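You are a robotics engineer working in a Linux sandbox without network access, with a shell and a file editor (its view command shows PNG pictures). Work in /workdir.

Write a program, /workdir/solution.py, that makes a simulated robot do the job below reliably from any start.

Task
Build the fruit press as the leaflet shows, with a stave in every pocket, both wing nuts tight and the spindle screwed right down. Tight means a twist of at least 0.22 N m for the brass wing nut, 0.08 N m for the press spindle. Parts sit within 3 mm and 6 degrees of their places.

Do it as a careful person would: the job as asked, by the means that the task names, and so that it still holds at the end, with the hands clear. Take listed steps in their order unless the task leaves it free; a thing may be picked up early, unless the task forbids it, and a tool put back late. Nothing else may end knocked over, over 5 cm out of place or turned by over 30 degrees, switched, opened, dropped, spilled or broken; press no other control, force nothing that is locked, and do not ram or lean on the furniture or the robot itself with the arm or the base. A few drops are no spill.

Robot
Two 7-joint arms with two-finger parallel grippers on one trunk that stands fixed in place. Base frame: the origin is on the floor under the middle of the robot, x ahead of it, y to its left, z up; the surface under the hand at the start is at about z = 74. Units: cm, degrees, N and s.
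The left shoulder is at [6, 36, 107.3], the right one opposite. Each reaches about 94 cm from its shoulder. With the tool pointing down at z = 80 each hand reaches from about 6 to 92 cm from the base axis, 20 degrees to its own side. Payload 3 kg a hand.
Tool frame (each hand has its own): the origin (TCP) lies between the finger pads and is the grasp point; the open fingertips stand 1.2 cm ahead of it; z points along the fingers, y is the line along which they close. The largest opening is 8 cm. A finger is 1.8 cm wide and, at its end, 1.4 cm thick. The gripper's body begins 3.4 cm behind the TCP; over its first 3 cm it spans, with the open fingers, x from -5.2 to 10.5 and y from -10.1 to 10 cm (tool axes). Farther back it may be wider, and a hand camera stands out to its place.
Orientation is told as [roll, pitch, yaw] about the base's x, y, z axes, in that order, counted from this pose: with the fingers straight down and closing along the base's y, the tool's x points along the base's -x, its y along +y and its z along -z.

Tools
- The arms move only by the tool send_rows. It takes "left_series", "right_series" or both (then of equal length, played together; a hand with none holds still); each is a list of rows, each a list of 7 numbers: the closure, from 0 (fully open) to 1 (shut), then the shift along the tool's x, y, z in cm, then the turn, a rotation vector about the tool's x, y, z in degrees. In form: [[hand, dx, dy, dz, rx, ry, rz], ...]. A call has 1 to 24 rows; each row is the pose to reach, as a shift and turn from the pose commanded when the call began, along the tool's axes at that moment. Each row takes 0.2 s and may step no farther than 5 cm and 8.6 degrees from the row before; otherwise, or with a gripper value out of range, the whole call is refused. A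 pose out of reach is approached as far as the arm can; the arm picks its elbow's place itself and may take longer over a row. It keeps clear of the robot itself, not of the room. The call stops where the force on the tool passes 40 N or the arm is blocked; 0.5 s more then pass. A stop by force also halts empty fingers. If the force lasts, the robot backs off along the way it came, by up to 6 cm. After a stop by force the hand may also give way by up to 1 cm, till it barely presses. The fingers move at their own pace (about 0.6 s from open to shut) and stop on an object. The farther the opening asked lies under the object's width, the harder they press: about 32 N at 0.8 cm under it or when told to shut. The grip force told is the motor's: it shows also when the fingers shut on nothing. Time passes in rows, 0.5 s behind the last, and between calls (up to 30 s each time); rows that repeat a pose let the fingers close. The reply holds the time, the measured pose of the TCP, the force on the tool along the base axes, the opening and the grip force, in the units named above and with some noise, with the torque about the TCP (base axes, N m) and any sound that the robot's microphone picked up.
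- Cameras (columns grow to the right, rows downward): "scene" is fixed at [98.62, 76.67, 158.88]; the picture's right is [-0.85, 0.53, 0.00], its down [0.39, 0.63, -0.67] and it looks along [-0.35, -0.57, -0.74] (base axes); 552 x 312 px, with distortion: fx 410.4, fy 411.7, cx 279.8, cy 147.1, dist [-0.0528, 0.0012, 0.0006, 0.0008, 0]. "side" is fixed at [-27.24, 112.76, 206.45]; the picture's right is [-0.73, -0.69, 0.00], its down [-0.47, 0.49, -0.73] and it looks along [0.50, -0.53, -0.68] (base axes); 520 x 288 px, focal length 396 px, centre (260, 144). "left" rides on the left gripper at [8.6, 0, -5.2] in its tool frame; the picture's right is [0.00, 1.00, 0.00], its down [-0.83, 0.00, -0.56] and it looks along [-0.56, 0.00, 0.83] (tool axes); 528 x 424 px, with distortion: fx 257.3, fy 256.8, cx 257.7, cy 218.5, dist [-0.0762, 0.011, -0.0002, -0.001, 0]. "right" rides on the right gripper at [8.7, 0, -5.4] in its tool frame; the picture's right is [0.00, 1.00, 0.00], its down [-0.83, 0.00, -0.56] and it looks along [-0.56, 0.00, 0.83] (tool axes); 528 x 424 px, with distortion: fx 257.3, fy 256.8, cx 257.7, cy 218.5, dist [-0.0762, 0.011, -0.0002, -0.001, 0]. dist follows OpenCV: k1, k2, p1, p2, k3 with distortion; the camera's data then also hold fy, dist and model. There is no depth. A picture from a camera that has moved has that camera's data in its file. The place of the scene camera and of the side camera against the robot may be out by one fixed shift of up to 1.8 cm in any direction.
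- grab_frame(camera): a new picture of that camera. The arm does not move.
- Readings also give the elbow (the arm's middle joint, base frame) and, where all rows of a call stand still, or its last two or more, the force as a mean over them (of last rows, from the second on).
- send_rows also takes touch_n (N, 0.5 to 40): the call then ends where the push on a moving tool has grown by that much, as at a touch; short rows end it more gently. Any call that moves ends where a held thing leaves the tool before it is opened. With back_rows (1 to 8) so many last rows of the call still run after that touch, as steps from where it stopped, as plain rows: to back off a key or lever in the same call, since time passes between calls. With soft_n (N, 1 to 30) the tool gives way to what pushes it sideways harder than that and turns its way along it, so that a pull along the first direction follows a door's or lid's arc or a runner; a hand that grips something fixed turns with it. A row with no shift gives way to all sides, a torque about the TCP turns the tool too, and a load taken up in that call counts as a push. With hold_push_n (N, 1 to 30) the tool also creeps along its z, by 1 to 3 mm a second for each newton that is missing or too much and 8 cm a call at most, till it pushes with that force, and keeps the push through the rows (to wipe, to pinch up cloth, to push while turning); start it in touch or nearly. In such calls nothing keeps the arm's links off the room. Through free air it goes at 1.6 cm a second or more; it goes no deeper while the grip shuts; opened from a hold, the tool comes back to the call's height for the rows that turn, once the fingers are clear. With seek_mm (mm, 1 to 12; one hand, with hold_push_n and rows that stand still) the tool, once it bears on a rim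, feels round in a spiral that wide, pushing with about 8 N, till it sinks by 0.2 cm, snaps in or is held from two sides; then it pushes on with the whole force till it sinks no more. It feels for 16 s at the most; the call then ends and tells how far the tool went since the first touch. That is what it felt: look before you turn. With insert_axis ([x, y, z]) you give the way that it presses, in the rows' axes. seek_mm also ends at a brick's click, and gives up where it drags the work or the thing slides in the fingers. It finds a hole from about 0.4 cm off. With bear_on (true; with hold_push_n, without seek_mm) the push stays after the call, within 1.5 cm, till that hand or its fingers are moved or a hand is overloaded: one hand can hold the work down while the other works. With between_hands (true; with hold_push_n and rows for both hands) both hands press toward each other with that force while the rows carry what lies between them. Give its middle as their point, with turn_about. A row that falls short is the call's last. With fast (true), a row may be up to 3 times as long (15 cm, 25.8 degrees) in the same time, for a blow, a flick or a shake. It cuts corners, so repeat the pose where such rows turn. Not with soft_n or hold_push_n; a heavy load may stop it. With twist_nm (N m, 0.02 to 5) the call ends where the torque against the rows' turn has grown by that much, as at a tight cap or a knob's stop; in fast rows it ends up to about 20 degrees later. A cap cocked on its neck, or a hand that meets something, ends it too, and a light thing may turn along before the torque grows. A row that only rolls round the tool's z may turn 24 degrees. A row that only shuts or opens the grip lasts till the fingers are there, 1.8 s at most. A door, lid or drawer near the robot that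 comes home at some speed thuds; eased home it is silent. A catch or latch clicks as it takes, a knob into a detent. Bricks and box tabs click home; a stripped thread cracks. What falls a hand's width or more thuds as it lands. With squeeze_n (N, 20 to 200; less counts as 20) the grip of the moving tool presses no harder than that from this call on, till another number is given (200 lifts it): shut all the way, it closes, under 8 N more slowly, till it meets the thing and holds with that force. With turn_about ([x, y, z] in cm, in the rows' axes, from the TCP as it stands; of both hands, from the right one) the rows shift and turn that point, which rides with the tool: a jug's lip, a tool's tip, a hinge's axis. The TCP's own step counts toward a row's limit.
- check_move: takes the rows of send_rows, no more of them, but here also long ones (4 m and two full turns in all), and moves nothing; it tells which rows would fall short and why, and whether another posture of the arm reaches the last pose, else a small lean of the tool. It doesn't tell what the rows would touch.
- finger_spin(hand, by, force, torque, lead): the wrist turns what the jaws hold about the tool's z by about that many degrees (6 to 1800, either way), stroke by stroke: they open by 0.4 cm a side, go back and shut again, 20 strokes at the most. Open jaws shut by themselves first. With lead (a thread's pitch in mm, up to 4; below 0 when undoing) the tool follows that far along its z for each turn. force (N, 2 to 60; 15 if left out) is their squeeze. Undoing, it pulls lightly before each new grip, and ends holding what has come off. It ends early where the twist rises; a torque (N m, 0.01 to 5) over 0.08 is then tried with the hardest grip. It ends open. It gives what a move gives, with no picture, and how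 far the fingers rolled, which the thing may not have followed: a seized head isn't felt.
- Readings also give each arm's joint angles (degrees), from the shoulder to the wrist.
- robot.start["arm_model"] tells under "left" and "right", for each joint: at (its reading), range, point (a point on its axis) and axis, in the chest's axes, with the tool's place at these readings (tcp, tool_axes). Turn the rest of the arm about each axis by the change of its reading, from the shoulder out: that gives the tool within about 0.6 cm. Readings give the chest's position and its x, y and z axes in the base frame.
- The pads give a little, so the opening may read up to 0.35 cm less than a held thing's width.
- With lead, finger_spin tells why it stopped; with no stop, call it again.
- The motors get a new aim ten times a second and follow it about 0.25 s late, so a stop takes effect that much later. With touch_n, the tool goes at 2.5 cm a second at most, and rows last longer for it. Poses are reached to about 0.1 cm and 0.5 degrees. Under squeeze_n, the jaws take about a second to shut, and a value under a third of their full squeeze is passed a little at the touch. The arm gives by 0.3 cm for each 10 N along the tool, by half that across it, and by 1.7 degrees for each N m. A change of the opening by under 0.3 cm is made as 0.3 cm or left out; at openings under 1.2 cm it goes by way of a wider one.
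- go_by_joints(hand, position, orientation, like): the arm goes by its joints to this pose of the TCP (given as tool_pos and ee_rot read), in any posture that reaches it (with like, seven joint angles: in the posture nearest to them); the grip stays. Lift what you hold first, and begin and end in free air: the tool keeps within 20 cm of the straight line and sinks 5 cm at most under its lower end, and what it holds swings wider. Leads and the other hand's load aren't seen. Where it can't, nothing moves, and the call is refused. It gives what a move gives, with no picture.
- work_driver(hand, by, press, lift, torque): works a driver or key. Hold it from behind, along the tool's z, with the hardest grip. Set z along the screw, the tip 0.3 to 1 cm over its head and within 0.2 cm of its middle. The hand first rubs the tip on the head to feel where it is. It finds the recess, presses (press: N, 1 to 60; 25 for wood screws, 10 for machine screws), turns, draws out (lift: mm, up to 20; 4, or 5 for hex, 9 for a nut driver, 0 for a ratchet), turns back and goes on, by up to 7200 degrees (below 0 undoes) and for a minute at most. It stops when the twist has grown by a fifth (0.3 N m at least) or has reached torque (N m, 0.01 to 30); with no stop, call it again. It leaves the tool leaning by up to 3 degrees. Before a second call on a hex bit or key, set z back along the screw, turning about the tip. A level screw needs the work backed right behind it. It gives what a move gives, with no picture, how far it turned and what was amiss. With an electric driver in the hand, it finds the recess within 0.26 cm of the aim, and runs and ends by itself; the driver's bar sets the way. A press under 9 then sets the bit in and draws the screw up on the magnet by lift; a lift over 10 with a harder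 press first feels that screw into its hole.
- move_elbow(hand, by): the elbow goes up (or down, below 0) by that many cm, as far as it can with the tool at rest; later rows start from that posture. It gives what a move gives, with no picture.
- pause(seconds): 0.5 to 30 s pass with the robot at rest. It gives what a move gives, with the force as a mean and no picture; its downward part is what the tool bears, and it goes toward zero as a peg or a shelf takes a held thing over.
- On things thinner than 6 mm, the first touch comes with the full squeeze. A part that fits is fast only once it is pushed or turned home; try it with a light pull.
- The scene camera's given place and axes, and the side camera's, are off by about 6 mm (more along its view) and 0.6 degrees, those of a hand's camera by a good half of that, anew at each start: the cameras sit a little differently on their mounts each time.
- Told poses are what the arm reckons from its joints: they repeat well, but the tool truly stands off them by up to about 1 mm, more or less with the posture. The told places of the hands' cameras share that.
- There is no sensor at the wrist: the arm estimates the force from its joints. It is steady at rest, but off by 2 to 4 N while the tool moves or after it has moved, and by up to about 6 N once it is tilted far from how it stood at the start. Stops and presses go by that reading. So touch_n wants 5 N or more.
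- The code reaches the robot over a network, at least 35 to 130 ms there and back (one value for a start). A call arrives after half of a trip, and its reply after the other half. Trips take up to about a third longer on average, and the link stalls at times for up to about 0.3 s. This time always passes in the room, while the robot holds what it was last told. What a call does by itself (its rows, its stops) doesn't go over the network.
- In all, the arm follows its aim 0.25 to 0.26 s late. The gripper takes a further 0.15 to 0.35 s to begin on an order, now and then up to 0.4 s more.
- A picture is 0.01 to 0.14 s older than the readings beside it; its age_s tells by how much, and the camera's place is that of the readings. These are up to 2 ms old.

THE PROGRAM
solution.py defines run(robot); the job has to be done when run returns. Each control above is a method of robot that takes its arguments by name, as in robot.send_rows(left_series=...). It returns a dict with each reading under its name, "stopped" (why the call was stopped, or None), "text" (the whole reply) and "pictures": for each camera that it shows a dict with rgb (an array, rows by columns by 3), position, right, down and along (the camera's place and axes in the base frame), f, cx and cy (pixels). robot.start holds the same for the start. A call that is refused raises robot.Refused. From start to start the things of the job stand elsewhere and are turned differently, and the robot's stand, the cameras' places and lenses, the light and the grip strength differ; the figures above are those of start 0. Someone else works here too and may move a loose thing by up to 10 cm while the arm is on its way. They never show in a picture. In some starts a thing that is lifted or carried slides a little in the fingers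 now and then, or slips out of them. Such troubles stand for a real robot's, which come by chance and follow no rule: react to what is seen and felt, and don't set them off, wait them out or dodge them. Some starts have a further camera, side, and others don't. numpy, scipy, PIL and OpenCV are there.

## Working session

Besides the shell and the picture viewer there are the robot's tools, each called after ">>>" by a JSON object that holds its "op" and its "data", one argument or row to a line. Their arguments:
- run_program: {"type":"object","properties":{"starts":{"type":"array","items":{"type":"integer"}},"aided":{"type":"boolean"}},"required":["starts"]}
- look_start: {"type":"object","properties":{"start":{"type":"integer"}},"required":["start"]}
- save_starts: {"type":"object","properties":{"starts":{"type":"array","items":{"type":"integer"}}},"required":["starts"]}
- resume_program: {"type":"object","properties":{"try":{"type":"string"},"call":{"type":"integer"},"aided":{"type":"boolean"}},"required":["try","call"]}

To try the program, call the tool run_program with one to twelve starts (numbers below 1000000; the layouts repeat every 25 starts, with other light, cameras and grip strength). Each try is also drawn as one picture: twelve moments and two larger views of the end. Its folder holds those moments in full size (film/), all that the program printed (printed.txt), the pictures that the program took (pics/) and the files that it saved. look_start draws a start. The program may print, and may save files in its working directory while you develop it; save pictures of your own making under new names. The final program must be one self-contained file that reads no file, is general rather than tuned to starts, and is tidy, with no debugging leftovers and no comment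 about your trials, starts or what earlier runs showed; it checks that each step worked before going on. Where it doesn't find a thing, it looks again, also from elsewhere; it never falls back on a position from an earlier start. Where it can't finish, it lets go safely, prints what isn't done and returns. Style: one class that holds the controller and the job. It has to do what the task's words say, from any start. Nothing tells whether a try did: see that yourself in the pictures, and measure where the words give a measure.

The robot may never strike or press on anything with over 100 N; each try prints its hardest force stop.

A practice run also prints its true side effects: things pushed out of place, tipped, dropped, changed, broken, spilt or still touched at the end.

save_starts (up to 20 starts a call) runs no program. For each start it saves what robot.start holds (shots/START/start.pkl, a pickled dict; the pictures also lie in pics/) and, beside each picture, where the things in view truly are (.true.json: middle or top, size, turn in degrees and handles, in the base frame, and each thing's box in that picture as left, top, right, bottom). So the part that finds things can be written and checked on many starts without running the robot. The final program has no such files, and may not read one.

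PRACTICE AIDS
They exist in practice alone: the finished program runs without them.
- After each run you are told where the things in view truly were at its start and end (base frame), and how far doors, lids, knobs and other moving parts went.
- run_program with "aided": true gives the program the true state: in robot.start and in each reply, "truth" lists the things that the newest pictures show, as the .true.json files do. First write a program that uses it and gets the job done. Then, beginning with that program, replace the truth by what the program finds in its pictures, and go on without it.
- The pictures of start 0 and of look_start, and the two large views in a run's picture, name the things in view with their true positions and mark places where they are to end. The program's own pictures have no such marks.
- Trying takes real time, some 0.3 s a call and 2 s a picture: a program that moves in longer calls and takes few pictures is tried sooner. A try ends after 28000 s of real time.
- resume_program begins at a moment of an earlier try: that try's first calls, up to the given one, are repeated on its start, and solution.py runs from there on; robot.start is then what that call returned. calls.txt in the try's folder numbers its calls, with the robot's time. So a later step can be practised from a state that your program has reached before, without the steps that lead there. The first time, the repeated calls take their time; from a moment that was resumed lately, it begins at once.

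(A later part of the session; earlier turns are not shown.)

```bash
cd /workdir; cat src/7_handling.py
```

```text
    # ------------------------------------------------------------ handling

    def plan(self, name, goals, grasps=None, pose=None, terrain=None):
        """The easiest way to take a thing from its pose to one of the goals, or None."""
        thing, terrain = self.things[name], terrain or self.terrain(name)
        pose = thing.pose if pose is None else pose
        picks = [(grasp.cost + awkwardness(hand, pose @ grasp.tool, grasp.opening, terrain), hand, grasp)
                 for hand in SHOULDERS for grasp in grasps or grasps_of(thing.kind)]
        best = SimpleNamespace(cost=math.inf)
        for cost, hand, grasp in sorted(picks, key=lambda pick: pick[0]):
            if cost >= best.cost:
                break
            for goal in goals:
                total = cost + awkwardness(hand, goal @ grasp.tool, grasp.width + 0.7, terrain)
                if total < best.cost:
                    best = SimpleNamespace(cost=total, hand=hand, grasp=grasp, goal=goal)
        return best if best.cost < math.inf else None

    def takeable(self, name, terrain):
        thing = self.things[name]
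        return any(awkwardness(hand, thing.pose @ grasp.tool, grasp.opening, terrain) < math.inf
                   for grasp in grasps_of(thing.kind) for hand in SHOULDERS)

    def take(self, name, plan):
        """Looks at the thing from just above its grasp, grips it and, unless it sits on its thread, lifts it."""
        thing, hand, grasp = self.things[name], plan.hand, plan.grasp
        self.opening[hand] = 8.0
        planned = thing.pose @ grasp.tool
        self.travel(hand, raised(planned, 6.5))
        self.confirm("rack" if thing.carrier == "rack" else name, self.look(hand))
        tool = thing.pose @ grasp.tool
        if apart(tool, planned) > 2.5 or np.linalg.norm(rotvec(inverse(planned) @ tool)) > 25:
            raise RuntimeError(f"the {name} does not lie as it did")
        self.grip(hand, grasp.opening)
        if self.move(hand, raised(tool, 3), 1.8) or self.lower(hand, tool, 10, 0.5) > 0.3:
            self.move(hand, raised(tool, 7))
            grasp.cost, thing.misses = grasp.cost + 2, thing.misses + 1
            raise RuntimeError(f"the hand met something above the {name}")
        self.settle(hand, tool, within=0.07)
        if abs(self.grip(hand, 0) - grasp.width + 0.1) > 0.35:
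            self.grip(hand, grasp.opening)
            self.move(hand, raised(tool, 7))
            thing.misses += 1
            self.lose(name, f"the fingers missed the {name}")
        hold = inverse(self.tool(hand)) @ thing.pose
        hold[1, 3] = inverse(grasp.tool)[1, 3]
        carrier, thing.carrier = thing.carrier, None
        self.load = SimpleNamespace(name=name, hand=hand, hold=hold, grasp=grasp)
        if carrier != "pan":
            self.move(hand, raised(tool, HUB_BOTTOM + 0.8 if carrier == "block" else 3), 0.8)
        if carrier in (None, "block"):
            self.carry_clear(hand, 9 if carrier else 0)

    def carry_clear(self, hand, off_block):
        """Carries a load low, and round what is in the way, inward from the table's edge and that far off the spindle's block.

        Should it slip later, it then neither falls to the floor nor knocks the block over.
        """
        start, terrain, ways = self.aim[hand], self.terrain(), []
        for lift, aside, inward in itertools.product((0, 2.7), range(-15, 16, 3), range(0, 16, 2)):
            lifted, corner, end = (frame(shift) @ start for shift in ((0, 0, lift), (0, aside, lift), (inward, aside, lift)))
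            if end[0, 3] > self.front + 10 and apart(end, self.things["block"].pose) >= off_block:
                onward = apart(end, self.things["pan"].pose) * bool(off_block)
                ways.append((6 * lift + abs(aside) + 0.7 * (inward + onward), lift, lifted, corner, end))
        for _, lift, lifted, corner, end in sorted(ways, key=lambda way: way[0]):
            if apart(end, start) < 1:
                return
            along, inward = self.path(hand, lifted, corner, 1.0), self.path(hand, corner, end, 1.0)
            if (all(slack(hand, pose) > 0 and self.clearances(hand, pose, terrain.slim).min() > 0.3 for pose in along + inward)
                    and all(self.headroom(hand, pose, terrain) > 0.6 + lift for pose in inward)):
                self.follow(hand, [lifted] + along + inward)
                return

    def let_go(self, rise=4.0):
        """Opens the fingers a little and takes the hand straight up."""
        load, self.load = self.load, None
        self.things[load.name].pose = self.tool(load.hand) @ load.hold
        self.grip(load.hand, self.gap(load.hand) + 0.8)
        self.move(load.hand, raised(self.aim[load.hand], rise), 1.5)

    def free_spots(self, name, *terrains):
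        """Poses on the table with room for a thing, the handiest first."""
        thing = self.things[name]
        rest = resting(thing.kind, thing.pose)
        points = transform(rest, SOLIDS[thing.kind])[:, :2]
        middle = (points.min(0) + points.max(0)) / 2
        radius = np.linalg.norm(points - middle, axis=1).max()
        spots = np.array([(x, y) for x in np.arange(self.front + radius + 2, 88, 4.0)
                          for y in np.arange(self.sides[0] + radius, self.sides[1] - radius, 4.0)])
        room = np.min([terrain.distance[cells(spots)] for terrain in terrains], 0) - radius
        stretch = np.hypot(spots[:, 0] - SHOULDERS["left"][0], abs(spots[:, 1]) - SHOULDERS["left"][1])
        cost = (4 * np.maximum(8 - room, 0) + 4 * np.maximum(stretch - 70, 0) + 3 * np.maximum(self.front + 12 - spots[:, 0], 0)
                + np.linalg.norm(spots - middle, axis=1))
        turns = range(0, 360 if lean_of(rest) > 30 else max(1, SYMMETRY.get(thing.kind, 360)), 45)
        return [upright(*spots[k], 0, turn) @ upright(*-middle) @ rest
                for k in np.argsort(cost) if room[k] > 1.5 and stretch[k] < 77 + radius for turn in turns]

    def set_down(self, goal):
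        """Puts the load on the table."""
        hand = self.load.hand
        self.travel(hand, raised(goal @ inverse(self.load.hold), 2.0))
        self.lower(hand, raised(goal @ inverse(self.load.hold), -0.8), 6)
        name = self.load.name
        self.let_go()
        self.things[name].pose = goal

    def put_back(self):
        """Puts the load where it was taken from; it has to be found anew after that."""
        if self.load:
            thing = self.things[self.load.name]
            self.set_down(thing.pose)
            thing.lost = True

    def fetch(self, name, goals, grasps=None):
        """Takes a thing so that it can be brought to one of the goals, and returns that goal.

        Where no such hold can be had, it first moves the thing to a better place.
        """
        if self.load and self.load.name == name and (self.load.grasp.fits or not grasps):
            terrain, release = self.terrain(), inverse(self.load.hold)
            costs = [awkwardness(self.load.hand, goal @ release, self.load.grasp.width + 0.7, terrain) for goal in goals]
            if min(costs) < math.inf:
                return goals[np.argmin(costs)]
        self.put_back()
        if self.things[name].lost:
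            raise RuntimeError(f"the {name} has to be found first")
        if not self.things[name].carrier and not self.takeable(name, self.terrain(name)) and not self.make_room(name):
            self.drag_clear(name)
        plan = self.plan(name, goals, grasps)
        if plan is None and self.bring_near(name, goals, grasps):
            plan = self.plan(name, goals, grasps)
        if plan is None:
            self.lose(name, f"the {name} can't be reached")
        self.take(name, plan)
        return plan.goal

    def bring_near(self, name, goals, grasps, later=None):
        """Moves a thing to where it can be taken to a goal, with the table as it is or will be later; tells whether it could."""
        now, choices = self.terrain(name), []
        for count, spot in enumerate(self.free_spots(name, now, later or now)[:800] if self.takeable(name, now) else ()):
            onward = self.plan(name, goals or [spot], grasps, spot, later or now)
            plan = onward and self.plan(name, [spot], terrain=now)
            if plan:
                choices.append((plan.cost + onward.cost + count / 60, count, plan))
            if choices and count > choices[0][1] + 40:
                break
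        if choices:
            plan = min(choices)[2]
            self.take(name, plan)
            self.set_down(plan.goal)
        return bool(choices)

    def make_room(self, name):
        """Moves a loose part away that keeps the hands off a thing; tells whether it could."""
        loose = [other for other in SEATS if other != name and not self.things[other].carrier and not self.things[other].lost]
        return any(self.takeable(name, self.terrain(name, other)) and self.bring_near(other, None, None) for other in loose)

    def presses(self, name, terrain):
        """The ways to set shut fingers on top of a thing, as pairs of hand and pose, the easiest first.

        They have to bridge a nut's wings, for a finger that comes between them sticks there.
        """
        thing, presses, alone = self.things[name], [], terrain_of([self.things[name]])
        points = transform(thing.pose, SOLIDS[thing.kind])
        for k, spot in enumerate(transform(thing.pose, PRESS_SPOTS[thing.kind])):
            spot[2] = points[np.linalg.norm(points[:, :2] - spot[:2], axis=1) < 1.2, 2].max()
            for hand, yaw, pitch in itertools.product(SHOULDERS, range(0, 360, 15), (0, 20, 35, 45, 52, -15, -30)):
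                tool = tool_at(spot + UP * (heading(abs(pitch)) @ (1.2, 0.9, 0)), yaw, pitch)
                sticks = thing.kind == "nut" and abs(pitch) < 30 and abs(wrapped(yaw - yaw_of(thing.pose), 180)) < 45
                if not sticks and awkwardness(hand, raised(tool, 1.0), 0.0, alone) < math.inf:
                    presses.append((min(k, 1) + abs(pitch) / 15 + awkwardness(hand, tool, 0.0, terrain), hand, tool))
        return [press[1:] for press in sorted(presses, key=lambda press: press[0]) if press[0] < math.inf]

    def plan_drag(self, name):
        """A hand, its pose on top of a thing, and a free shift to where the thing can be taken; or None."""
        thing, terrain = self.things[name], self.terrain(name)
        points, presses = transform(thing.pose, SOLIDS[thing.kind]), self.presses(name, terrain)

        def clashes(shift):
            x, y, z = (points + shift).T
            return ((terrain.slim[cells(points + shift)] > z + 0.3) | (x < self.front + 1) | (y < self.sides[0]) | (y > self.sides[1])).sum()

        best, choice = math.inf, None
        for length, angle in itertools.product(range(4, 26, 3), range(0, 360, 15)):
            way = np.arange(length + 1)[:, None] * heading(angle)
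            if length / 3 >= best or max(map(clashes, way)) > clashes(way[0]):
                continue
            plans = [self.plan(name, [pose], pose=pose, terrain=terrain) for pose in (frame(shift) @ thing.pose for shift in way[[-3, -1]])]
            cost = length / 3 + max(plan.cost if plan else math.inf for plan in plans)
            for hand, tool in presses if cost < best else ():
                if all(awkwardness(hand, frame(shift) @ tool, 0.0, terrain) < math.inf for shift in way):
                    best, choice = cost, (hand, tool, way[-1])
                    break
        return choice

    def drag_clear(self, name):
        """Drags a thing that no grasp reaches out into the open."""
        plan = self.plan_drag(name)
        if plan is None:
            self.lose(name, f"the {name} is boxed in")
        hand, tool, shift = plan
        self.travel(hand, raised(tool, 1.5))
        self.grip(hand, 0)
        if self.lower(hand, raised(tool, -0.7), 6, 0.1) < 1.4:
            self.move(hand, frame(shift) @ self.aim[hand], 0.6, free=False, hold_push_n=8)
            self.shift(name, frame((self.tool(hand) - tool)[:3, 3] * (1, 1, 0)) @ self.things[name].pose)
        self.aim[hand] = self.tool(hand)
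        self.move(hand, raised(self.aim[hand], 4), 1.5)
        self.grip(hand, 8)
        if not self.inspect(name, 3):
            self.lose(name, f"the {name} did not follow the fingers")

    def present(self, base, seat, height, aside=(0, 0, 0)):
        """Brings the load above its seat in the base's frame, and measures both the load and the base from there.

        A camera that looks nearly level sees too little of the pan to measure it.
        """
        hand, pose = self.load.hand, self.things[base].pose
        above, stands = raised(pose @ seat @ inverse(self.load.hold), height), []
        outward, level = heading(yaw_of(above) + 180), above[2, :3] @ CAMERA_AXIS > -0.4
        for side in (1, -1, 0) if base == "pan" and not level else ():
            tool = frame(side * pose[:3, :3] @ aside) @ above
            beyond = (transform(tool, CAMERA) - pose[:3, 3]) @ outward
            stands.append(frame(outward * max(0.0, 7 - beyond)) @ tool)
        self.travel(hand, next((tool for tool in stands if slack(hand, tool) > 0.5), above))
        view = self.look(hand)
        if not self.measure_load(view):
            raise RuntimeError(f"the {self.load.name} is not seen in the fingers")
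        if base != "pan" or not level:
            self.confirm(base, view)

    def insert(self, goal, depth, force):
        """Lowers the load into a close fit of that depth; tells whether it went in, and draws it back if not.

        A load that meets the rim too early hangs that much lower in the fingers than was thought.
        """
        load, tool = self.load, goal @ inverse(self.load.hold)
        self.travel(load.hand, raised(tool, depth + 2.2))
        self.settle(load.hand, raised(tool, depth + 1.0), load.hold[2, 3])
        left = self.lower(load.hand, raised(tool, -0.3), force) - 0.3
        kind = self.things[load.name].kind
        if left <= (0.3 if kind == "hoop" else min(0.8, depth / 2)):
            return True
        if kind == "stave" and 0.25 < left - depth < 1.5:
            load.hold = inverse(tool) @ raised(goal, depth - left)
        self.move(load.hand, raised(self.aim[load.hand], max(0.0, depth - left) + 1.0), 0.5, free=False)
        return False
```

```bash
cd /workdir; cat src/4_room.py src/5_arms.py
```

```text
# ---------------------------------------------------------------- room for the hands

SHOULDERS = {"left": np.array([6.0, 36.0, 107.3]), "right": np.array([6.0, -36.0, 107.3])}
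WRIST_MIDDLE, WRIST_RANGE = {"left": -45.0, "right": 45.0}, 152.0
WRIST_REACH, STROKE_START, STROKE_END, ARM_GIVE = 71.3, 140.0, -110.0, 1.7
ELBOW_UP = [-20, -27, 0, 150, 0, 55, -20]
MAP_CORNER, MAP_CELL, MAP_SHAPE = np.array([10.0, -95.0]), 0.2, (600, 950)
HAND = np.vstack([box_points((-2, -10.1, -5), (2, 10.1, -3.4), 0.55), box_points((-3.2, -10.1, -10), (3.2, 10.1, -5), 0.8),
                  box_points((-5.2, -3, -8), (-3.2, 3, -4.2), 0.7), box_points((3, -2.3, -9), (8.5, 2.3, -5), 0.7),
                  box_points((8.5, -2.3, -8), (10.6, 2.3, -4), 0.6), box_points((-4, -9.5, -16), (4, 9.5, -10), 0.8),
                  tube_points(4.8, 4.8, -26, -10, spacing=0.8)])

# The steps aside in which a hole is felt for, and the spots at which a part can be pressed on to drag it.
SEARCH = ((0, 0), (0, 0), (1, 0), (-1, 0), (0, 1), (0, -1), (1, 1), (-1, -1), (1, -1), (-1, 1), (2, 0), (-2, 0), (0, 2), (0, -2))
PRESS_SPOTS = {"nut": [UP], "stave": [UP * z for z in (STAVE / 2, 1.2, STAVE - 1.2)], "beam": [(x, 0, 0) for x in (0, 8, -8)],
               "spindle": [UP * (HANDLE - 1), UP * 3, (3, 0, HANDLE), (-3, 0, HANDLE)],
               **{kind: [radius * heading(angle) for angle in range(0, 360, 45)] for kind, radius in (("drain", 3.3), ("plate", 3.5), ("hoop", 5.6))}}


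def cells(points):
    index = np.rint((points[..., :2] - MAP_CORNER) / MAP_CELL).astype(int)
    return index[..., 0].clip(0, MAP_SHAPE[0] - 1), index[..., 1].clip(0, MAP_SHAPE[1] - 1)


def terrain_of(things):
    """Maps of the table: the things' heights with a slim and with a wide margin, and the distance to the nearest."""
    height = np.zeros(MAP_SHAPE, np.float32)
    for thing in things:
        points = transform(thing.pose, SOLIDS[thing.kind])
        np.maximum.at(height, cells(points), points[:, 2])
    slim, wide = (cv2.dilate(height, cv2.getStructuringElement(cv2.MORPH_ELLIPSE, (n, n))) for n in (3, 15))
    return SimpleNamespace(slim=np.maximum(slim, TABLE), wide=wide, costs={},
                           distance=cv2.distanceTransform(np.uint8(slim == 0), cv2.DIST_L2, 5) * MAP_CELL)


def wrist_of(hand, tool):
    """Where the wrist stands for a tool pose, and how far its last joint is from the middle of its range."""
    along = tool[:3, 2]
    flange = tool[:3, 3] - 20.7 * along
    outward = flange - SHOULDERS[hand]
    outward = unit(outward - along * (outward @ along))
    roll = math.degrees(math.atan2(np.cross(outward, tool[:3, 0]) @ along, -outward @ tool[:3, 0]))
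    return flange - 8.8 * outward, wrapped(roll - WRIST_MIDDLE[hand])


def slack(hand, tool):
    """How much farther the arm could stretch at a tool pose; below 0 where it can't take the pose."""
    wrist, roll = wrist_of(hand, tool)
    stretch = np.linalg.norm(wrist - SHOULDERS[hand])
    return WRIST_REACH - stretch if abs(roll) < WRIST_RANGE and stretch > 24 else -99.0


def within_reach(hand, tool):
    """The tool pose, drawn in towards the shoulder as far as the arm needs it to be."""
    stretch = wrist_of(hand, tool)[0] - SHOULDERS[hand]
    return frame(-stretch * (1, 1, 0) * max(0.0, 1 - WRIST_REACH / np.linalg.norm(stretch))) @ tool


@functools.cache
def hand_points(gap):
    finger = np.vstack([box_points(low, high, 0.45) for low, high in finger_boxes(gap)])
    return np.vstack([finger, finger * (1, -1, 1), HAND])


def arm_points(hand, tool, gap):
    """Points on the fingers, the hand and the underside of the wrist and forearm, which is less certain as the tool leans."""
    wrist = wrist_of(hand, tool)[0]
    forearm = unit(unit(SHOULDERS[hand] - wrist) + (0, SHOULDERS[hand][1] / 300, 0.36))
    along, across = (grid.reshape(-1, 1) for grid in np.meshgrid(np.arange(-4, 21.0), np.arange(-12, 13.0)))
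    depth = 5.2 + np.linalg.norm(tool[:2, 2]) * abs(across) / 6 + np.minimum(along, 0) / 2
    underside = wrist + along * forearm + across * unit(np.cross(tool[:3, 2], forearm)) - depth * UP
    return np.vstack([transform(tool, hand_points(round(gap, 1))), underside])


def awkwardness(hand, tool, gap, terrain):
    """A cost for putting the hand there from above: high when stretched or close to things, infinite when it can't."""
    key = hand, gap, np.rint(100 * tool).astype(np.int32).tobytes()
    if key not in terrain.costs:
        terrain.costs[key] = effort(hand, tool, gap, terrain)
    return terrain.costs[key]


def effort(hand, tool, gap, terrain):
    spare = slack(hand, tool)
    if spare < 0 or tool[2, 2] > -0.6:
        return math.inf
    points = arm_points(hand, tool, gap)
    at = cells(points)
    if (points[:, 2] - terrain.slim[at]).min() < 0.12:
        return math.inf
    near = (points[:, 2] - terrain.wide[at] < 0.6).sum()
    outward = tool[:3, 2] @ heading(bearing(tool[:3, 3] - SHOULDERS[hand])) if spare > 15 else 0.0
    across = -tool[1, 3] * np.sign(SHOULDERS[hand][1])
    return (0.25 * max(0.0, 4 - spare) + 0.4 * math.log1p(near) + 0.5 * (wrist_of(hand, tool)[1] / WRIST_RANGE) ** 2
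            + 4 * max(0.0, outward - 0.45) + max(0.0, across - 5) / 8)


def fitting_grasps(kind):
    """The holds that a part can be put into the press with."""
    return [grasp for grasp in grasps_of(kind) if grasp.fits]


@functools.cache
def grasps_of(kind):
    """The ways to hold a part: the tool's pose in its frame, the width held, the opening to come with, a cost, and whether the
    part can be put into the press with it. A threaded part is put in with the tool along its axis, for the wrist to turn it."""
    def leaning(position, yaws, pitches, width, opening, cost=0.0, fits=True, lying=np.eye(4)):
        return [SimpleNamespace(tool=inverse(lying) @ tool_at(position, yaw, pitch), width=width, opening=opening,
                                cost=cost + abs(pitch) / 15, fits=fits) for yaw in yaws for pitch in pitches]
    around, both = range(0, 360, 15), (0, 180)
    if kind == "pan":
        return leaning((0, 0, PAN_RIM + 0.05), range(15, 360, 30), (0, 10, 20, 30, -10, -20), 3.2, 3.2)
    if kind == "drain":
        fingertips = [grasp for yaw in around for grasp in leaning(0.9 * heading(yaw) + 2.75 * UP, (yaw,), (14, 18, 22, 26), 3.56, 5.6, 3, False)]
        return leaning((0, 0, 2.1), around, (0, 12, 22, 30, 36, -12), 3.56, 5.6) + fingertips
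    if kind == "plate":
        return leaning((0, 0, 4.9), around, (0, 12, 22, 32, 42, 48, -12), 2.4, 4.8)
    if kind == "hoop":
        lugs = [grasp for side in (1, -1) for yaw in both for pitch, x, z in ((0, 7.6, 1.5), (12, 7.7, 1.5), (22, 7.85, 1.6), (32, 8.0, 1.65), (-12, 7.7, 1.5))
                for grasp in leaning((side * x, 0, z), (yaw,), (pitch,), 2.0, 3.8, 0.0 if (side > 0) == (yaw == 0) else 1.5)]
        return lugs + [grasp for angle in around if abs(wrapped(angle, 180)) >= 30
                       for grasp in leaning(5.62 * heading(angle) + 1.64 * UP, (angle + 90, angle - 90), (0, 15, 30), 1.55, 3.6, 1.0, False)]
    if kind == "beam":
        return leaning((0, 0, 1.7), both, (0, 12, 22, 32, 42, -12), 3.2, 5.4)
    if kind == "stave":
        grasps = leaning((0, 0, STAVE - 0.3), both, (0,), 0.9, 3.4)
        for lying, width in STAVE_LYING:
            for x, pitch in ((3.4, 40), (3.5, 55), (3.7, 70), (3.9, 88), (3, 20), (3, 0), (0, 0), (0, -12), (0, 25)):
                for higher in (0, 0.25):
                    height = 0.14 + higher + heading(pitch) @ (1.2, 0.9, 0)
                    grasps += leaning((x, 0, height), (0,), (pitch,), width, width + 1.5, 4 * higher - pitch / 15, False, lying)
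        return grasps
    if kind == "nut":
        fallen = [grasp for yaw, pitch, y, z in ((-90, 46, -0.6, 1.63), (-90, 20, -0.2, 1.58), (-90, 0, -0.4, 1.35), (90, 0, -0.4, 1.35), (90, -26, -0.2, 1.62))
                  for lying in NUT_LYING for higher in (0, 0.3) for grasp in leaning((0, y, z + higher), (yaw,), (pitch,), 3.4, 4.8, 3 + 4 * higher, False, lying)]
        return (leaning((0, 0, NUT_GRIP), both, (0,), 1.7, 3.2) + leaning((0, 0, NUT_GRIP), (20, -20, 160, 200), (0,), 1.7, 3.4, 0.8)
                + leaning((0, 0, 2.1), (90, -90), (0,), 3.4, 4.8, 1.5) + leaning((0, 0, 2.1), (90, -90), (15, 30, -15), 3.4, 4.8, 1.5, False) + fallen)
    if kind == "spindle":
        grasps = leaning((0, 0, SPINDLE_GRIP), both, (0,), 2.4, 4.6) + leaning((0, 2.1, 1.63), (-90,), (40,), 2.4, 4.4, -2, False, SPINDLE_LYING)
        for yaw, pitch, y in ((90, 0, 1.9), (90, 15, 2.1), (90, 30, 2.25), (-90, 0, 1.9), (-90, -12, 2.15)):
            for shift, width in ((0, 2.4), (1.5, 1.3)):
                grasps += leaning((0, y + shift, 1.63), (yaw,), (pitch,), width, width + 1.4, (1.7 + shift) / 2, False, SPINDLE_LYING)
        return grasps + [grasp for x in (2.7, -2.7) for grasp in leaning((x, 0, 1.62), both, (0,), 1.2, 2.6, 2.5, False, SPINDLE_LYING)]
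    raise KeyError(kind)



class PressBuilder:
    """Moves the arms, keeps track of the things on the table and does the job.

    A step that finds that something went wrong raises RuntimeError; it is then tried again from a new look.
    """

    def __init__(self, robot):
        self.robot, self.reading = robot, robot.start
        self.aim = {hand: self.tool(hand) for hand in SHOULDERS}
        self.opening = {hand: 8.0 for hand in SHOULDERS}
        self.lens = {hand: SimpleNamespace(place=transform(inverse(self.tool(hand)), robot.start["pictures"][hand]["position"]),
                                           mount=np.zeros(6), calibrated=False, table_hue=None) for hand in SHOULDERS}
        self.things = {}
        self.load = None
        self.front = self.sides = self.first_views = None

    # ------------------------------------------------------------ arms

    def tool(self, hand):
        axes = Rotation.from_euler("xyz", self.reading[hand + "_ee_rot"], degrees=True).as_matrix()
        return frame(self.reading[hand + "_tool_pos"], axes @ TOOL_DOWN)

    def gap(self, hand):
        return self.reading[hand + "_finger_gap"]

    def send(self, hand, steps, **options):
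        """One call of rows, given as poses in the frame of the present aim; returns why it stopped."""
        rows = [[1 - self.opening[hand] / 8, *step[:3, 3].tolist(), *rotvec(step).tolist()] for step in steps]
        self.reading = self.robot.send_rows(**{hand + "_series": rows}, **options)
        return self.reading["stopped"] or ("out of reach" if "out of reach" in self.reading["text"] else None)

    def follow(self, hand, poses, free=True, **options):
        """Takes the tool through closely spaced poses; returns why it stopped early, or None.

        In free air half of the error that remains is taken into the aim, so that the next move makes up for it.
        """
        while poses:
            start = self.aim[hand]
            steps = [inverse(start) @ pose for pose in poses[:24]]
            count = next((k for k, step in enumerate(steps) if np.linalg.norm(rotvec(step)) > 100), len(steps))
            stopped = self.send(hand, steps[:count], **options)
            reached, poses = poses[count - 1], poses[count:]
            if not stopped:
                self.aim[hand] = between(reached, self.tool(hand), 0.5) if free else reached
            elif "touch_n" in options and apart(start, reached) < 0.2:
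                self.aim[hand] = raised(reached, self.tool(hand)[2, 3] - reached[2, 3])
            else:
                self.aim[hand] = self.tool(hand)
            self.check_load(hand)
            if stopped:
                return stopped
        return None

    def check_load(self, hand):
        """Notices when the load has left the fingers; it is then to be looked for below the hand."""
        if self.load and self.load.hand == hand and (self.gap(hand) < 0.15 or "left the tool" in self.reading["text"]):
            thing, last = self.things[self.load.name], self.tool(hand) @ self.load.hold
            thing.pose = upright(*(last - thing.pose)[:2, 3]) @ thing.pose
            self.load, self.opening[hand] = None, 8.0
            self.lose(thing.name, f"the {thing.name} slipped out of the fingers")

    def path(self, hand, start, end, step=4.4):
        """Poses from start to end along a straight line, turning the way round that the wrist allows."""
        def wrist_yaw(pose):
            natural = bearing(pose[:3, 3] - SHOULDERS[hand]) + WRIST_MIDDLE[hand] + wrist_of(hand, pose)[1]
            return natural + wrapped(yaw_of(pose) - natural)
        first, last = wrist_yaw(start), wrist_yaw(end)
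        level = [frame(pose[:3, 3], rotation(-UP * yaw) @ pose[:3, :3]) for pose, yaw in ((start, first), (end, last))]
        turn = math.hypot(last - first, np.linalg.norm(rotvec(level[1] @ inverse(level[0]))))
        count = max(1, math.ceil(np.linalg.norm(end[:3, 3] - start[:3, 3]) / step), math.ceil(turn / 7))
        return [nudged(between(*level, share), np.r_[0, 0, 0, UP * (first + share * (last - first))])
                for share in np.arange(1, count + 1) / count]

    def move(self, hand, pose, step=4.4, **options):
        return self.follow(hand, self.path(hand, self.aim[hand], pose, step), **options)

    def settle(self, hand, pose, lever=0.0, within=0.045):
        """Goes to a nearby pose and corrects till a point that far ahead of the TCP is where it should be."""
        for _ in range(4):
            if self.move(hand, pose):
                raise RuntimeError("the hand was stopped on its way")
            miss = transform(self.tool(hand), UP * lever) - transform(pose, UP * lever)
            if np.linalg.norm(miss[:2]) < within:
                break

    def lower(self, hand, pose, force=8, step=0.25):
        """Goes straight down towards the pose till it touches; returns how far above it the tool stands."""
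        self.move(hand, pose, step, free=False, touch_n=force)
        return self.tool(hand)[2, 3] - pose[2, 3]

    def roll(self, hand, angle, step=23, **options):
        """Turns the tool about its own axis, clockwise as it looks; tells whether it was stopped."""
        count = max(1, math.ceil(abs(angle) / step))
        rows = [[1 - self.opening[hand] / 8, 0, 0, 0, 0, 0, angle * k / count] for k in range(1, count + 1)]
        self.reading = self.robot.send_rows(**{hand + "_series": rows}, **options)
        self.aim[hand] = self.tool(hand) if self.reading["stopped"] else self.aim[hand] @ upright(yaw=angle)
        return bool(self.reading["stopped"])

    def grip(self, hand, opening):
        self.opening[hand] = min(opening, 8.0)
        self.send(hand, [np.eye(4)])
        return self.gap(hand)

    def clearances(self, hand, tool, heights):
        """How far each point of the hand and its load is above a map of heights."""
        points = arm_points(hand, tool, max(self.opening[hand], self.gap(hand)))
        if self.load and self.load.hand == hand:
            points = np.vstack([points, transform(tool @ self.load.hold, SOLIDS[self.things[self.load.name].kind][::7])])
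        return points[:, 2] - np.maximum(heights[cells(points)], TABLE)

    def headroom(self, hand, tool, terrain):
        return self.clearances(hand, tool, terrain.wide).min()

    def travel(self, hand, goal):
        """Up, across above everything on the way, and down to the goal."""
        self.park("left" if hand == "right" else "right")
        self.go(hand, goal)

    def go(self, hand, goal):
        terrain = self.terrain()
        for _ in range(3):
            start = self.aim[hand]
            way = [start] + self.path(hand, start, goal)
            for _ in range(2):
                needed = max(pose[2, 3] + 2.0 - self.headroom(hand, pose, terrain) for pose in way)
                way = [within_reach(hand, raised(pose, max(0.0, needed - pose[2, 3]))) for pose in way]
            across = [pose for a, b in zip(way, way[1:]) for pose in self.path(hand, a, b, 4.6)]
            poses = self.path(hand, start, way[0]) + way[:1] + across + way[-1:] + self.path(hand, way[-1], goal)
            stopped = self.follow(hand, poses)
            if not stopped:
                return
            if stopped != "out of reach":
                break
        raise RuntimeError(f"the {hand} hand was stopped on its way: {stopped}")

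    def swivel(self, hand):
        """How far the upper arm has rolled; as that grows, the shoulder runs out of range."""
        return abs(self.reading[hand + "_joint angles"][2])

    def park(self, hand):
        """Takes a hand out of the way, and there brings its elbow back up."""
        rest = tool_at((40, SHOULDERS[hand][1] * 1.35, 103), 0)
        if apart(self.aim[hand], rest) > 1:
            self.go(hand, rest)
        if self.swivel(hand) > 25:
            with contextlib.suppress(self.robot.Refused):
                self.reading = self.robot.go_by_joints(hand=hand, position=rest[:3, 3].tolist(), orientation=[0, 0, 0], like=ELBOW_UP)
                self.aim[hand] = self.tool(hand) if self.reading["stopped"] else rest
                self.check_load(hand)
```

```bash
cd /workdir; cat src/8_job.py src/9_main.py
```

```text
    # ------------------------------------------------------------ the job

    def pan_room(self, pose, terrain):
        outline = SOLIDS["pan"][SOLIDS["pan"][:, 2] == 0][::6]
        points = transform(pose, outline)
        return terrain.distance[cells(points)].min(), points[:, 0].min() - self.front

    def workplace(self, cleared=()):
        """The easiest slide of the pan to where the left hand reaches every pocket, the right hand both posts, and the
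        loose parts can still be taken; those named are to be cleared out of its way. None if there is no such slide."""
        pan, others, with_pan = self.things["pan"].pose, self.terrain("pan", *cleared), self.terrain(*cleared)

        def cost(pose):
            posts = transform(pose, [(POST, 0, 0), (-POST, 0, 0)])
            right = np.linalg.norm((posts - SHOULDERS["right"])[:, :2], axis=1).max()
            left = np.linalg.norm((pose[:3, 3] - SHOULDERS["left"])[:2]) + POCKET_RADIUS
            room, edge = self.pan_room(pose, others)
            if max(right, left) > 78.5 or edge < 0.5:
                return math.inf
            return (0.4 * max(0, right - 73) ** 2 + 0.4 * max(0, left - 73) ** 2 + 0.5 * max(0, 6 - room) ** 2 + max(0, 3 - edge) ** 2
                    + 0.25 * apart(pose, pan) + abs(wrapped(yaw_of(pose) - yaw_of(pan))) / 20 + 3 * (pose is not pan))

        goals = [pan] + [nudged(pan, np.r_[dx, dy, 0, 0, 0, turn])
                         for dx in range(-26, 5, 2) for dy in range(-16, 13, 2) for turn in range(-90, 91, 15)]
        costs, tight = np.array([cost(goal) for goal in goals]), min(1.5, self.pan_room(pan, others)[0] - 0.2)
        holds = [(grasp.cost + awkwardness(hand, pan @ grasp.tool, grasp.opening, with_pan), hand, grasp)
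                 for hand in SHOULDERS for grasp in grasps_of("pan")]
        holds = sorted((hold for hold in holds if hold[0] < math.inf), key=lambda hold: hold[0])
        loose = [name for name in SEATS if not self.things[name].carrier and name not in cleared and self.takeable(name, self.terrain("pan", name))]
        for k in np.argsort(costs)[:min(400, (costs < 40).sum())]:
            way = [between(pan, goals[k], share) for share in np.linspace(0, 1, 16)]
            if min(self.pan_room(pose, others)[0] for pose in way) < tight:
                continue
            hold = next((hold for hold in holds if all(awkwardness(hold[1], pose @ hold[2].tool, 6.0, others) < 5 for pose in way[::3])), None)
            if k and not hold:
                continue
            moved = SimpleNamespace(kind="pan", pose=goals[k])
            blocked = next((name for name in loose if not self.takeable(name, terrain_of(self.known("pan", name, *cleared) + [moved]))), None)
            if not blocked:
                return SimpleNamespace(hold=hold if k else None, goal=goals[k], way=way, cost=costs[k])
            loose.sort(key=lambda name: name != blocked)
        return None

    def draw_pan_in(self):
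        """Pulls the pan by the near side of its wall, when it is too far off for a hand to get in between its posts."""
        pan, others, with_pan, pulls = self.things["pan"].pose, self.terrain("pan"), self.terrain(), []
        for angle in range(15, 360, 30):
            goal = pan @ frame(5 * heading(angle))
            for hand in SHOULDERS:
                for yaw in (angle + 90, angle - 90):
                    grasp = SimpleNamespace(tool=tool_at(6.0 * heading(angle) + (PAN_RIM - 0.05) * UP, yaw), opening=5.0)
                    cost = awkwardness(hand, pan @ grasp.tool, grasp.opening, with_pan) + max(0.0, 3 - self.pan_room(goal, others)[0])
                    pulls.append((cost - slack(hand, goal @ grasp.tool) / 4, hand, grasp, goal))
        cost, hand, grasp, goal = min(pulls, key=lambda pull: pull[0])
        if cost == math.inf:
            raise RuntimeError("the pan can't be reached")
        self.slide_pan(hand, grasp, goal, 0.0)

    def place_pan(self):
        """Takes the pan towards its workplace; tells whether it stood there already."""
        if not self.takeable("pan", self.terrain()):
            self.draw_pan_in()
        plan = self.workplace()
        if plan is None or plan.cost > 20:
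            small = ("first nut", "second nut", "spindle")
            plan = self.workplace(small) or plan
            if plan is None:
                raise RuntimeError("there is no place for the pan that both hands reach")
            swept = [SimpleNamespace(kind="pan", pose=pose) for pose in plan.way]
            distance = terrain_of(swept).distance
            for name in small:
                if distance[cells(transform(self.things[name].pose, SOLIDS[self.things[name].kind]))].min() < 4:
                    self.calibrate("right")
                    if not self.bring_near(name, None, None, terrain_of(self.known(name) + swept)):
                        raise RuntimeError(f"the {name} is in the pan's way")
        if plan.hold:
            self.slide_pan(*plan.hold[1:], plan.goal, 8.0)
        return not plan.hold

    def slide_pan(self, hand, grasp, goal, opening):
        """Slides the pan with the fingers spread in its well or shut on its wall, taking much of its weight off the table."""
        pan = self.things["pan"]
        self.opening[hand] = 8.0
        self.travel(hand, raised(pan.pose @ grasp.tool, 13))
        self.confirm("pan", self.look(hand))
        self.opening[hand] = grasp.opening
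        self.settle(hand, raised(pan.pose @ grasp.tool, 12))
        self.move(hand, raised(pan.pose @ grasp.tool, 3))
        if self.lower(hand, pan.pose @ grasp.tool, 10, 0.5) > 0.3:
            self.move(hand, raised(self.aim[hand], 12))
            self.lose("pan", "the hand met something above the pan")
        self.grip(hand, opening)
        self.move(hand, raised(self.aim[hand], 1.0), 0.3, free=False)
        steps = math.ceil(max(apart(pan.pose, goal) / 0.8, abs(wrapped(yaw_of(goal) - yaw_of(pan.pose))) / 3))
        hold = inverse(pan.pose) @ self.aim[hand]
        self.follow(hand, [between(pan.pose, goal, k / steps) @ hold for k in range(1, steps + 1)], free=False)
        self.move(hand, raised(self.aim[hand], -1.0), 0.3, free=False)
        moved = self.tool(hand) @ inverse(grasp.tool)
        self.shift("pan", upright(*moved[:2, 3], TABLE, yaw_of(moved)))
        self.grip(hand, grasp.opening)
        self.move(hand, raised(self.aim[hand], 13))
        self.find("pan")

    def prepare_pan(self):
        """Slides the pan into reach, calibrates the cameras on it and measures the other things anew."""
        for _ in range(3):
            if self.place_pan():
                break
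        for hand in SHOULDERS:
            self.calibrate(hand)
        for name in ("beam", "hoop", "rack", "plate", "drain"):
            self.measure(name, self.first_views)
        for name in ("block", "first nut", "second nut", "spindle"):
            if not self.inspect(name, 2):
                self.find(name)

    def seats(self, name):
        return [self.things["pan"].pose @ seat for seat in SEATS[name]]

    def terrain_at(self, name):
        """The table as it will be at a part's turn, with the parts before it in the press."""
        before = list(SEATS)[:list(SEATS).index(name)]
        return terrain_of(self.known(name, *before) + [SimpleNamespace(kind=self.things[part].kind, pose=self.seats(part)[0]) for part in before])

    def spindle_seats(self, base, depth):
        """The spindle's poses that deep in its block, or in the beam's nut on the pan."""
        top = BLOCK_TOP if base == "block" else POST_SHOULDER + BUSH_TOP
        return [self.things[base].pose @ upright(z=top - depth, yaw=yaw) for yaw in range(0, 360, 15)]

    def lay_out(self):
        """While there is still room, moves each part that the growing press would box in."""
        self.put_back()
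        for name in 2 * ("first nut", "second nut", "spindle") + ("beam", "plate", "hoop"):
            thing, later = self.things[name], self.terrain_at(name)
            lying = name == "spindle" and lean_of(thing.pose) > 45
            goals, grasps = (self.spindle_seats("pan", SPINDLE_FOOT), None) if lying else (self.seats(name), fitting_grasps(thing.kind))
            if self.plan(name, goals, grasps, terrain=later) or (lying or thing.kind not in THREADS) and self.takeable(name, later):
                continue
            if name == "spindle" and not lying:
                self.turn_in_block(later)
            else:
                self.bring_near(name, goals, grasps, later)

    def stand(self, name, base, goals, depth, full_depth):
        """Stands a part in a hole of the base; a leaning hand only sets its foot in, lets it slide down the fingers and draws back."""
        kind, holder = self.things[name].kind, self.things[base]
        seat = inverse(holder.pose) @ self.fetch(name, goals)
        hand = self.load.hand
        for x, y in SEARCH:
            self.present(base, seat, depth + 3)
            if self.insert(holder.pose @ seat @ upright(0.15 * x, 0.15 * y), depth, 6):
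                if lean_of(self.aim[hand]) < 10:
                    self.lower(hand, raised(self.aim[hand], depth - full_depth - 0.3), 6)
                self.load = None
                self.note(name, kind, raised(holder.pose @ seat, depth - full_depth), base)
                self.grip(hand, 5.0)
                if lean_of(self.aim[hand]) > 10:
                    self.move(hand, frame(-4.5 * heading(bearing(self.aim[hand][:3, 2]))) @ self.aim[hand], 0.4)
                return self.move(hand, raised(self.aim[hand], 6))
        raise RuntimeError(f"the {name} does not go into the {base}")

    def turn_in_block(self, later):
        """Sets the standing spindle into its block anew, turned so that it can later be taken by its top."""
        goals = [goal for goal, rest in zip(self.spindle_seats("block", SPINDLE_FOOT), self.spindle_seats("block", HUB_BOTTOM))
                 if self.plan("spindle", self.seats("spindle"), fitting_grasps("spindle"), rest, later)]
        if self.plan("spindle", goals):
            self.stand("spindle", "block", goals, SPINDLE_FOOT, HUB_BOTTOM)

    def choose_stave(self, name):
        """Gives the name to the loose stave that is easiest to have; tells whether that one can go straight into its pocket."""
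        self.put_back()
        loose = sorted((thing for thing in self.known() if thing.kind == "stave" and thing.carrier != "pan"), key=lambda thing: thing.misses)
        strays = [thing for thing in loose if not thing.carrier]
        for thing in strays:
            if self.gap_to(["pan"], transform(thing.pose, SOLIDS["stave"])) < 1:
                self.bring_near(thing.name, None, None)
        ready = next((thing for thing in loose if self.plan(thing.name, self.seats(name), fitting_grasps("stave"))), None)
        named = self.things[name]
        chosen = ready or max(strays, key=lambda thing: self.takeable(thing.name, self.terrain(thing.name)), default=named)
        named.name, chosen.name = chosen.name, name
        self.things.update({thing.name: thing for thing in (named, chosen)})
        return bool(ready)

    def ready_stave(self, name):
        """Sees to it that the stave of that name stands upright: when only fallen ones are left, one is stood in the rack."""
        held = self.load and self.load.name == name
        if self.load.grasp.fits if held else self.fitted(name) or self.choose_stave(name):
            return
        if not held and not self.things[name].lost and not self.inspect(name, 3):
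            self.lose(name, f"the {name} is not where it was seen")
        depth, others = 1.2, [thing.name for thing in self.known(name) if thing.kind == "stave"]
        goals = [raised(pose, RACK_TOP - RACK_FLOOR - depth) @ flip for base, pose in self.homes(name)
                 if base == "rack" and self.gap_to(others, pose[None, :3, 3]) > 2 for flip in STAVE_FLIPS]
        self.stand(name, "rack", goals, depth, RACK_TOP - RACK_FLOOR)
        if not self.find(name) or not self.things[name].carrier:
            raise RuntimeError(f"the {name} does not stand in the rack")

    def fit_part(self, name):
        """Fetches a part, lowers it into its seat and lets go; where it lands on a rim, it tries a little aside."""
        pan, kind = self.things["pan"], self.things[name].kind
        if kind == "stave":
            self.ready_stave(name)
        if self.fitted(name):
            return
        height, depth, force = {"drain": (5, PAN_RIM - PAN_FLOOR, 8), "stave": (14, PAN_RIM - PAN_FLOOR, 8), "hoop": (7, HOOP_LIP, 8),
                                "plate": (12, 7.0, 8), "beam": (6, POST_TIP - POST_SHOULDER, 12)}[kind]
        seat = inverse(pan.pose) @ self.fetch(name, self.seats(name), fitting_grasps(kind))
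        hand, aside = self.load.hand, (0, -8, 0) if kind == "beam" else 3 / POCKET_RADIUS * seat[:3, 3] * (1, 1, 0)
        for x, y in SEARCH:
            self.present("pan", seat, height, aside)
            if self.insert(pan.pose @ seat @ upright(0.12 * x, 0.12 * y), depth, force):
                self.let_go()
                self.note(name, kind, pan.pose @ seat, "pan")
                if not self.shown_at(name, pan.pose @ seat, [self.look(hand)])[1]:
                    self.lose(name, f"the {name} is not seen in its place")
                return
        raise RuntimeError(f"the {name} does not go in")

    def right_nut(self, name):
        """Takes a nut that lies on its side by the tips of its wings, and tips it so far that it settles on its foot."""
        goals = [raised(spot @ frame(axes=rotation((-78, 0, 0))), 0.4) for spot in self.free_spots(name, self.terrain(name))[:80]]
        goal = self.fetch(name, goals)
        self.travel(self.load.hand, goal @ inverse(self.load.hold))
        self.let_go()
        if not self.find(name) or lean_of(self.things[name].pose) > 30:
            raise RuntimeError(f"the {name} does not stand on its foot")

    def fasten(self, name):
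        thing = self.things[name]
        if name == "spindle" and (not self.load.grasp.fits if self.load else lean_of(thing.pose) > 45):
            if not self.load and not self.inspect("pan"):
                self.lose("pan", "the pan is not where it was seen")
            self.stand(name, "pan", self.spindle_seats("pan", SPINDLE_FOOT), SPINDLE_FOOT, THREAD_DEPTH)
        elif not self.load and not thing.lost and lean_of(thing.pose) > 30:
            self.right_nut(name)
        self.screw_down(name, self.start_thread(name))

    def start_thread(self, name):
        """Sets a threaded part on its mate, unless it stands there already, and gets its thread to catch; returns the hand."""
        thing, pan, start = self.things[name], self.things["pan"], SEATS[name][0]
        seated, depth = self.fitted(name), THREADS[thing.kind].depth
        self.fetch(name, self.seats(name), fitting_grasps(thing.kind))
        hand = self.load.hand
        if seated:
            place = upright(*(pan.pose @ start)[:2, 3], thing.pose[2, 3], yaw_of(thing.pose))
            self.move(hand, place @ inverse(self.load.hold), 0.15, free=False)
            if self.catch_thread(name, place):
                return hand
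        seat = start @ upright(yaw=STROKE_START - wrist_of(hand, pan.pose @ start @ inverse(self.load.hold))[1])
        for x, y in SEARCH:
            self.present("pan", seat, depth + 3.5)
            if self.insert(pan.pose @ seat @ upright(0.12 * x, 0.12 * y), depth, 6) and self.catch_thread(name, pan.pose @ start):
                return hand
        raise RuntimeError(f"the thread of the {name} does not catch")

    def catch_thread(self, name, place):
        """Turns a threaded part under a light push and pulls at it: if it holds, it is noted at that place, and if not, it is lifted off."""
        hand, kind = self.load.hand, self.things[name].kind
        self.roll(hand, max(10.0, wrist_of(hand, self.aim[hand])[1] - STROKE_END), 15, hold_push_n=5, twist_nm=0.6)
        self.aim[hand] = self.tool(hand)
        self.send(hand, [np.eye(4)] * 2)
        if self.move(hand, raised(self.aim[hand], 1.0), 0.1, free=False, touch_n=9):
            yaw, self.load = yaw_of(self.tool(hand) @ self.load.hold), None
            self.note(name, kind, upright(*place[:3, 3], yaw), "pan")
            return True
        self.move(hand, raised(self.aim[hand], THREADS[kind].depth + 1), 0.5, free=False)
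        return False

    def screw_down(self, name, hand):
        """Turns a part half a turn at a time till it holds its twist; between strokes the fingers rise over its handle."""
        thing = self.things[name]
        grasp, thread = grasps_of(thing.kind)[0], THREADS[thing.kind]

        def check(sound, trouble):
            if not sound:
                self.grip(hand, 4.5)
                self.move(hand, raised(self.aim[hand], 5))
                self.things["pan"].lost = True
                self.lose(name, trouble)

        for _ in range(30):
            stroke = 20 + (wrist_of(hand, thing.pose @ grasp.tool)[1] - STROKE_END - 20) % 180
            self.grip(hand, 4.5)
            if thread.rise:
                self.move(hand, raised(self.aim[hand], thread.rise))
            self.roll(hand, wrist_of(hand, self.aim[hand])[1] - STROKE_END - stroke)
            self.settle(hand, tool_at(transform(thing.pose, grasp.tool[:3, 3]), yaw_of(self.aim[hand])), within=0.08)
            check(abs(self.grip(hand, 0) - grasp.width + 0.1) < 0.4, f"the fingers missed the {name}")
            snug = self.roll(hand, stroke, 10, twist_nm=0.33)
            sunk = thread.pitch * (stroke + STROKE_END - wrist_of(hand, self.tool(hand))[1]) / 360
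            thing.pose = upright(*thing.pose[:2, 3], max(TABLE + thread.home, thing.pose[2, 3] - sunk), yaw_of(self.tool(hand)))
            check("force on the tool" not in self.reading["text"], f"the {name} pushed the hand aside")
            for _ in range(5 * snug):
                twist = self.try_twist(hand)
                thing.pose = upright(*thing.pose[:3, 3], yaw_of(self.tool(hand)))
                if twist > thread.twist:
                    check(thing.pose[2, 3] - TABLE - thread.home < 3 * thread.pitch, f"the {name} is tight before it is down")
                    return self.move(hand, raised(self.aim[hand], 5))
                self.grip(hand, 0)
        raise RuntimeError(f"the {name} does not get tight")

    def try_twist(self, hand):
        """Turns on a little and opens the fingers; the fall of the torque and the arm's springing back both tell the twist that was held."""
        self.roll(hand, 6, 2)
        torque, wound = self.reading[hand + "_torque"][2], self.tool(hand)
        self.grip(hand, 4.5)
        return (torque - self.reading[hand + "_torque"][2] + rotvec(inverse(wound) @ self.tool(hand))[2] / ARM_GIVE) / 2

    def attempt(self, step, *arguments):
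        """Does a step; after a mishap it finds again what was lost and starts the step anew. Tells whether it worked."""
        for tries in range(9):
            try:
                for hand in SHOULDERS:
                    if self.swivel(hand) > 75:
                        self.park(hand)
                if tries % 4 == 3:
                    self.put_back()
                for name in [name for name, thing in self.things.items() if thing.lost and tries]:
                    self.find(name)
                step(*arguments)
                return True
            except (RuntimeError, self.robot.Refused) as trouble:
                print(f"Trouble: {trouble}.")
        return False

    def withdraw(self):
        self.put_back()
        for hand in SHOULDERS:
            self.park(hand)

    def build(self):
        ready = all(self.attempt(step) for step in (self.survey, self.prepare_pan, self.lay_out))
        undone = list(SEATS)
        while ready and undone and self.attempt(self.fasten if self.things[undone[0]].kind in THREADS else self.fit_part, undone[0]):
            print(f"The {undone.pop(0)} is in place.")
        self.attempt(self.withdraw)
        print(f"Not done: {', '.join(undone)}." if undone else "The press is built.")


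def run(robot):
    PressBuilder(robot).build()
```

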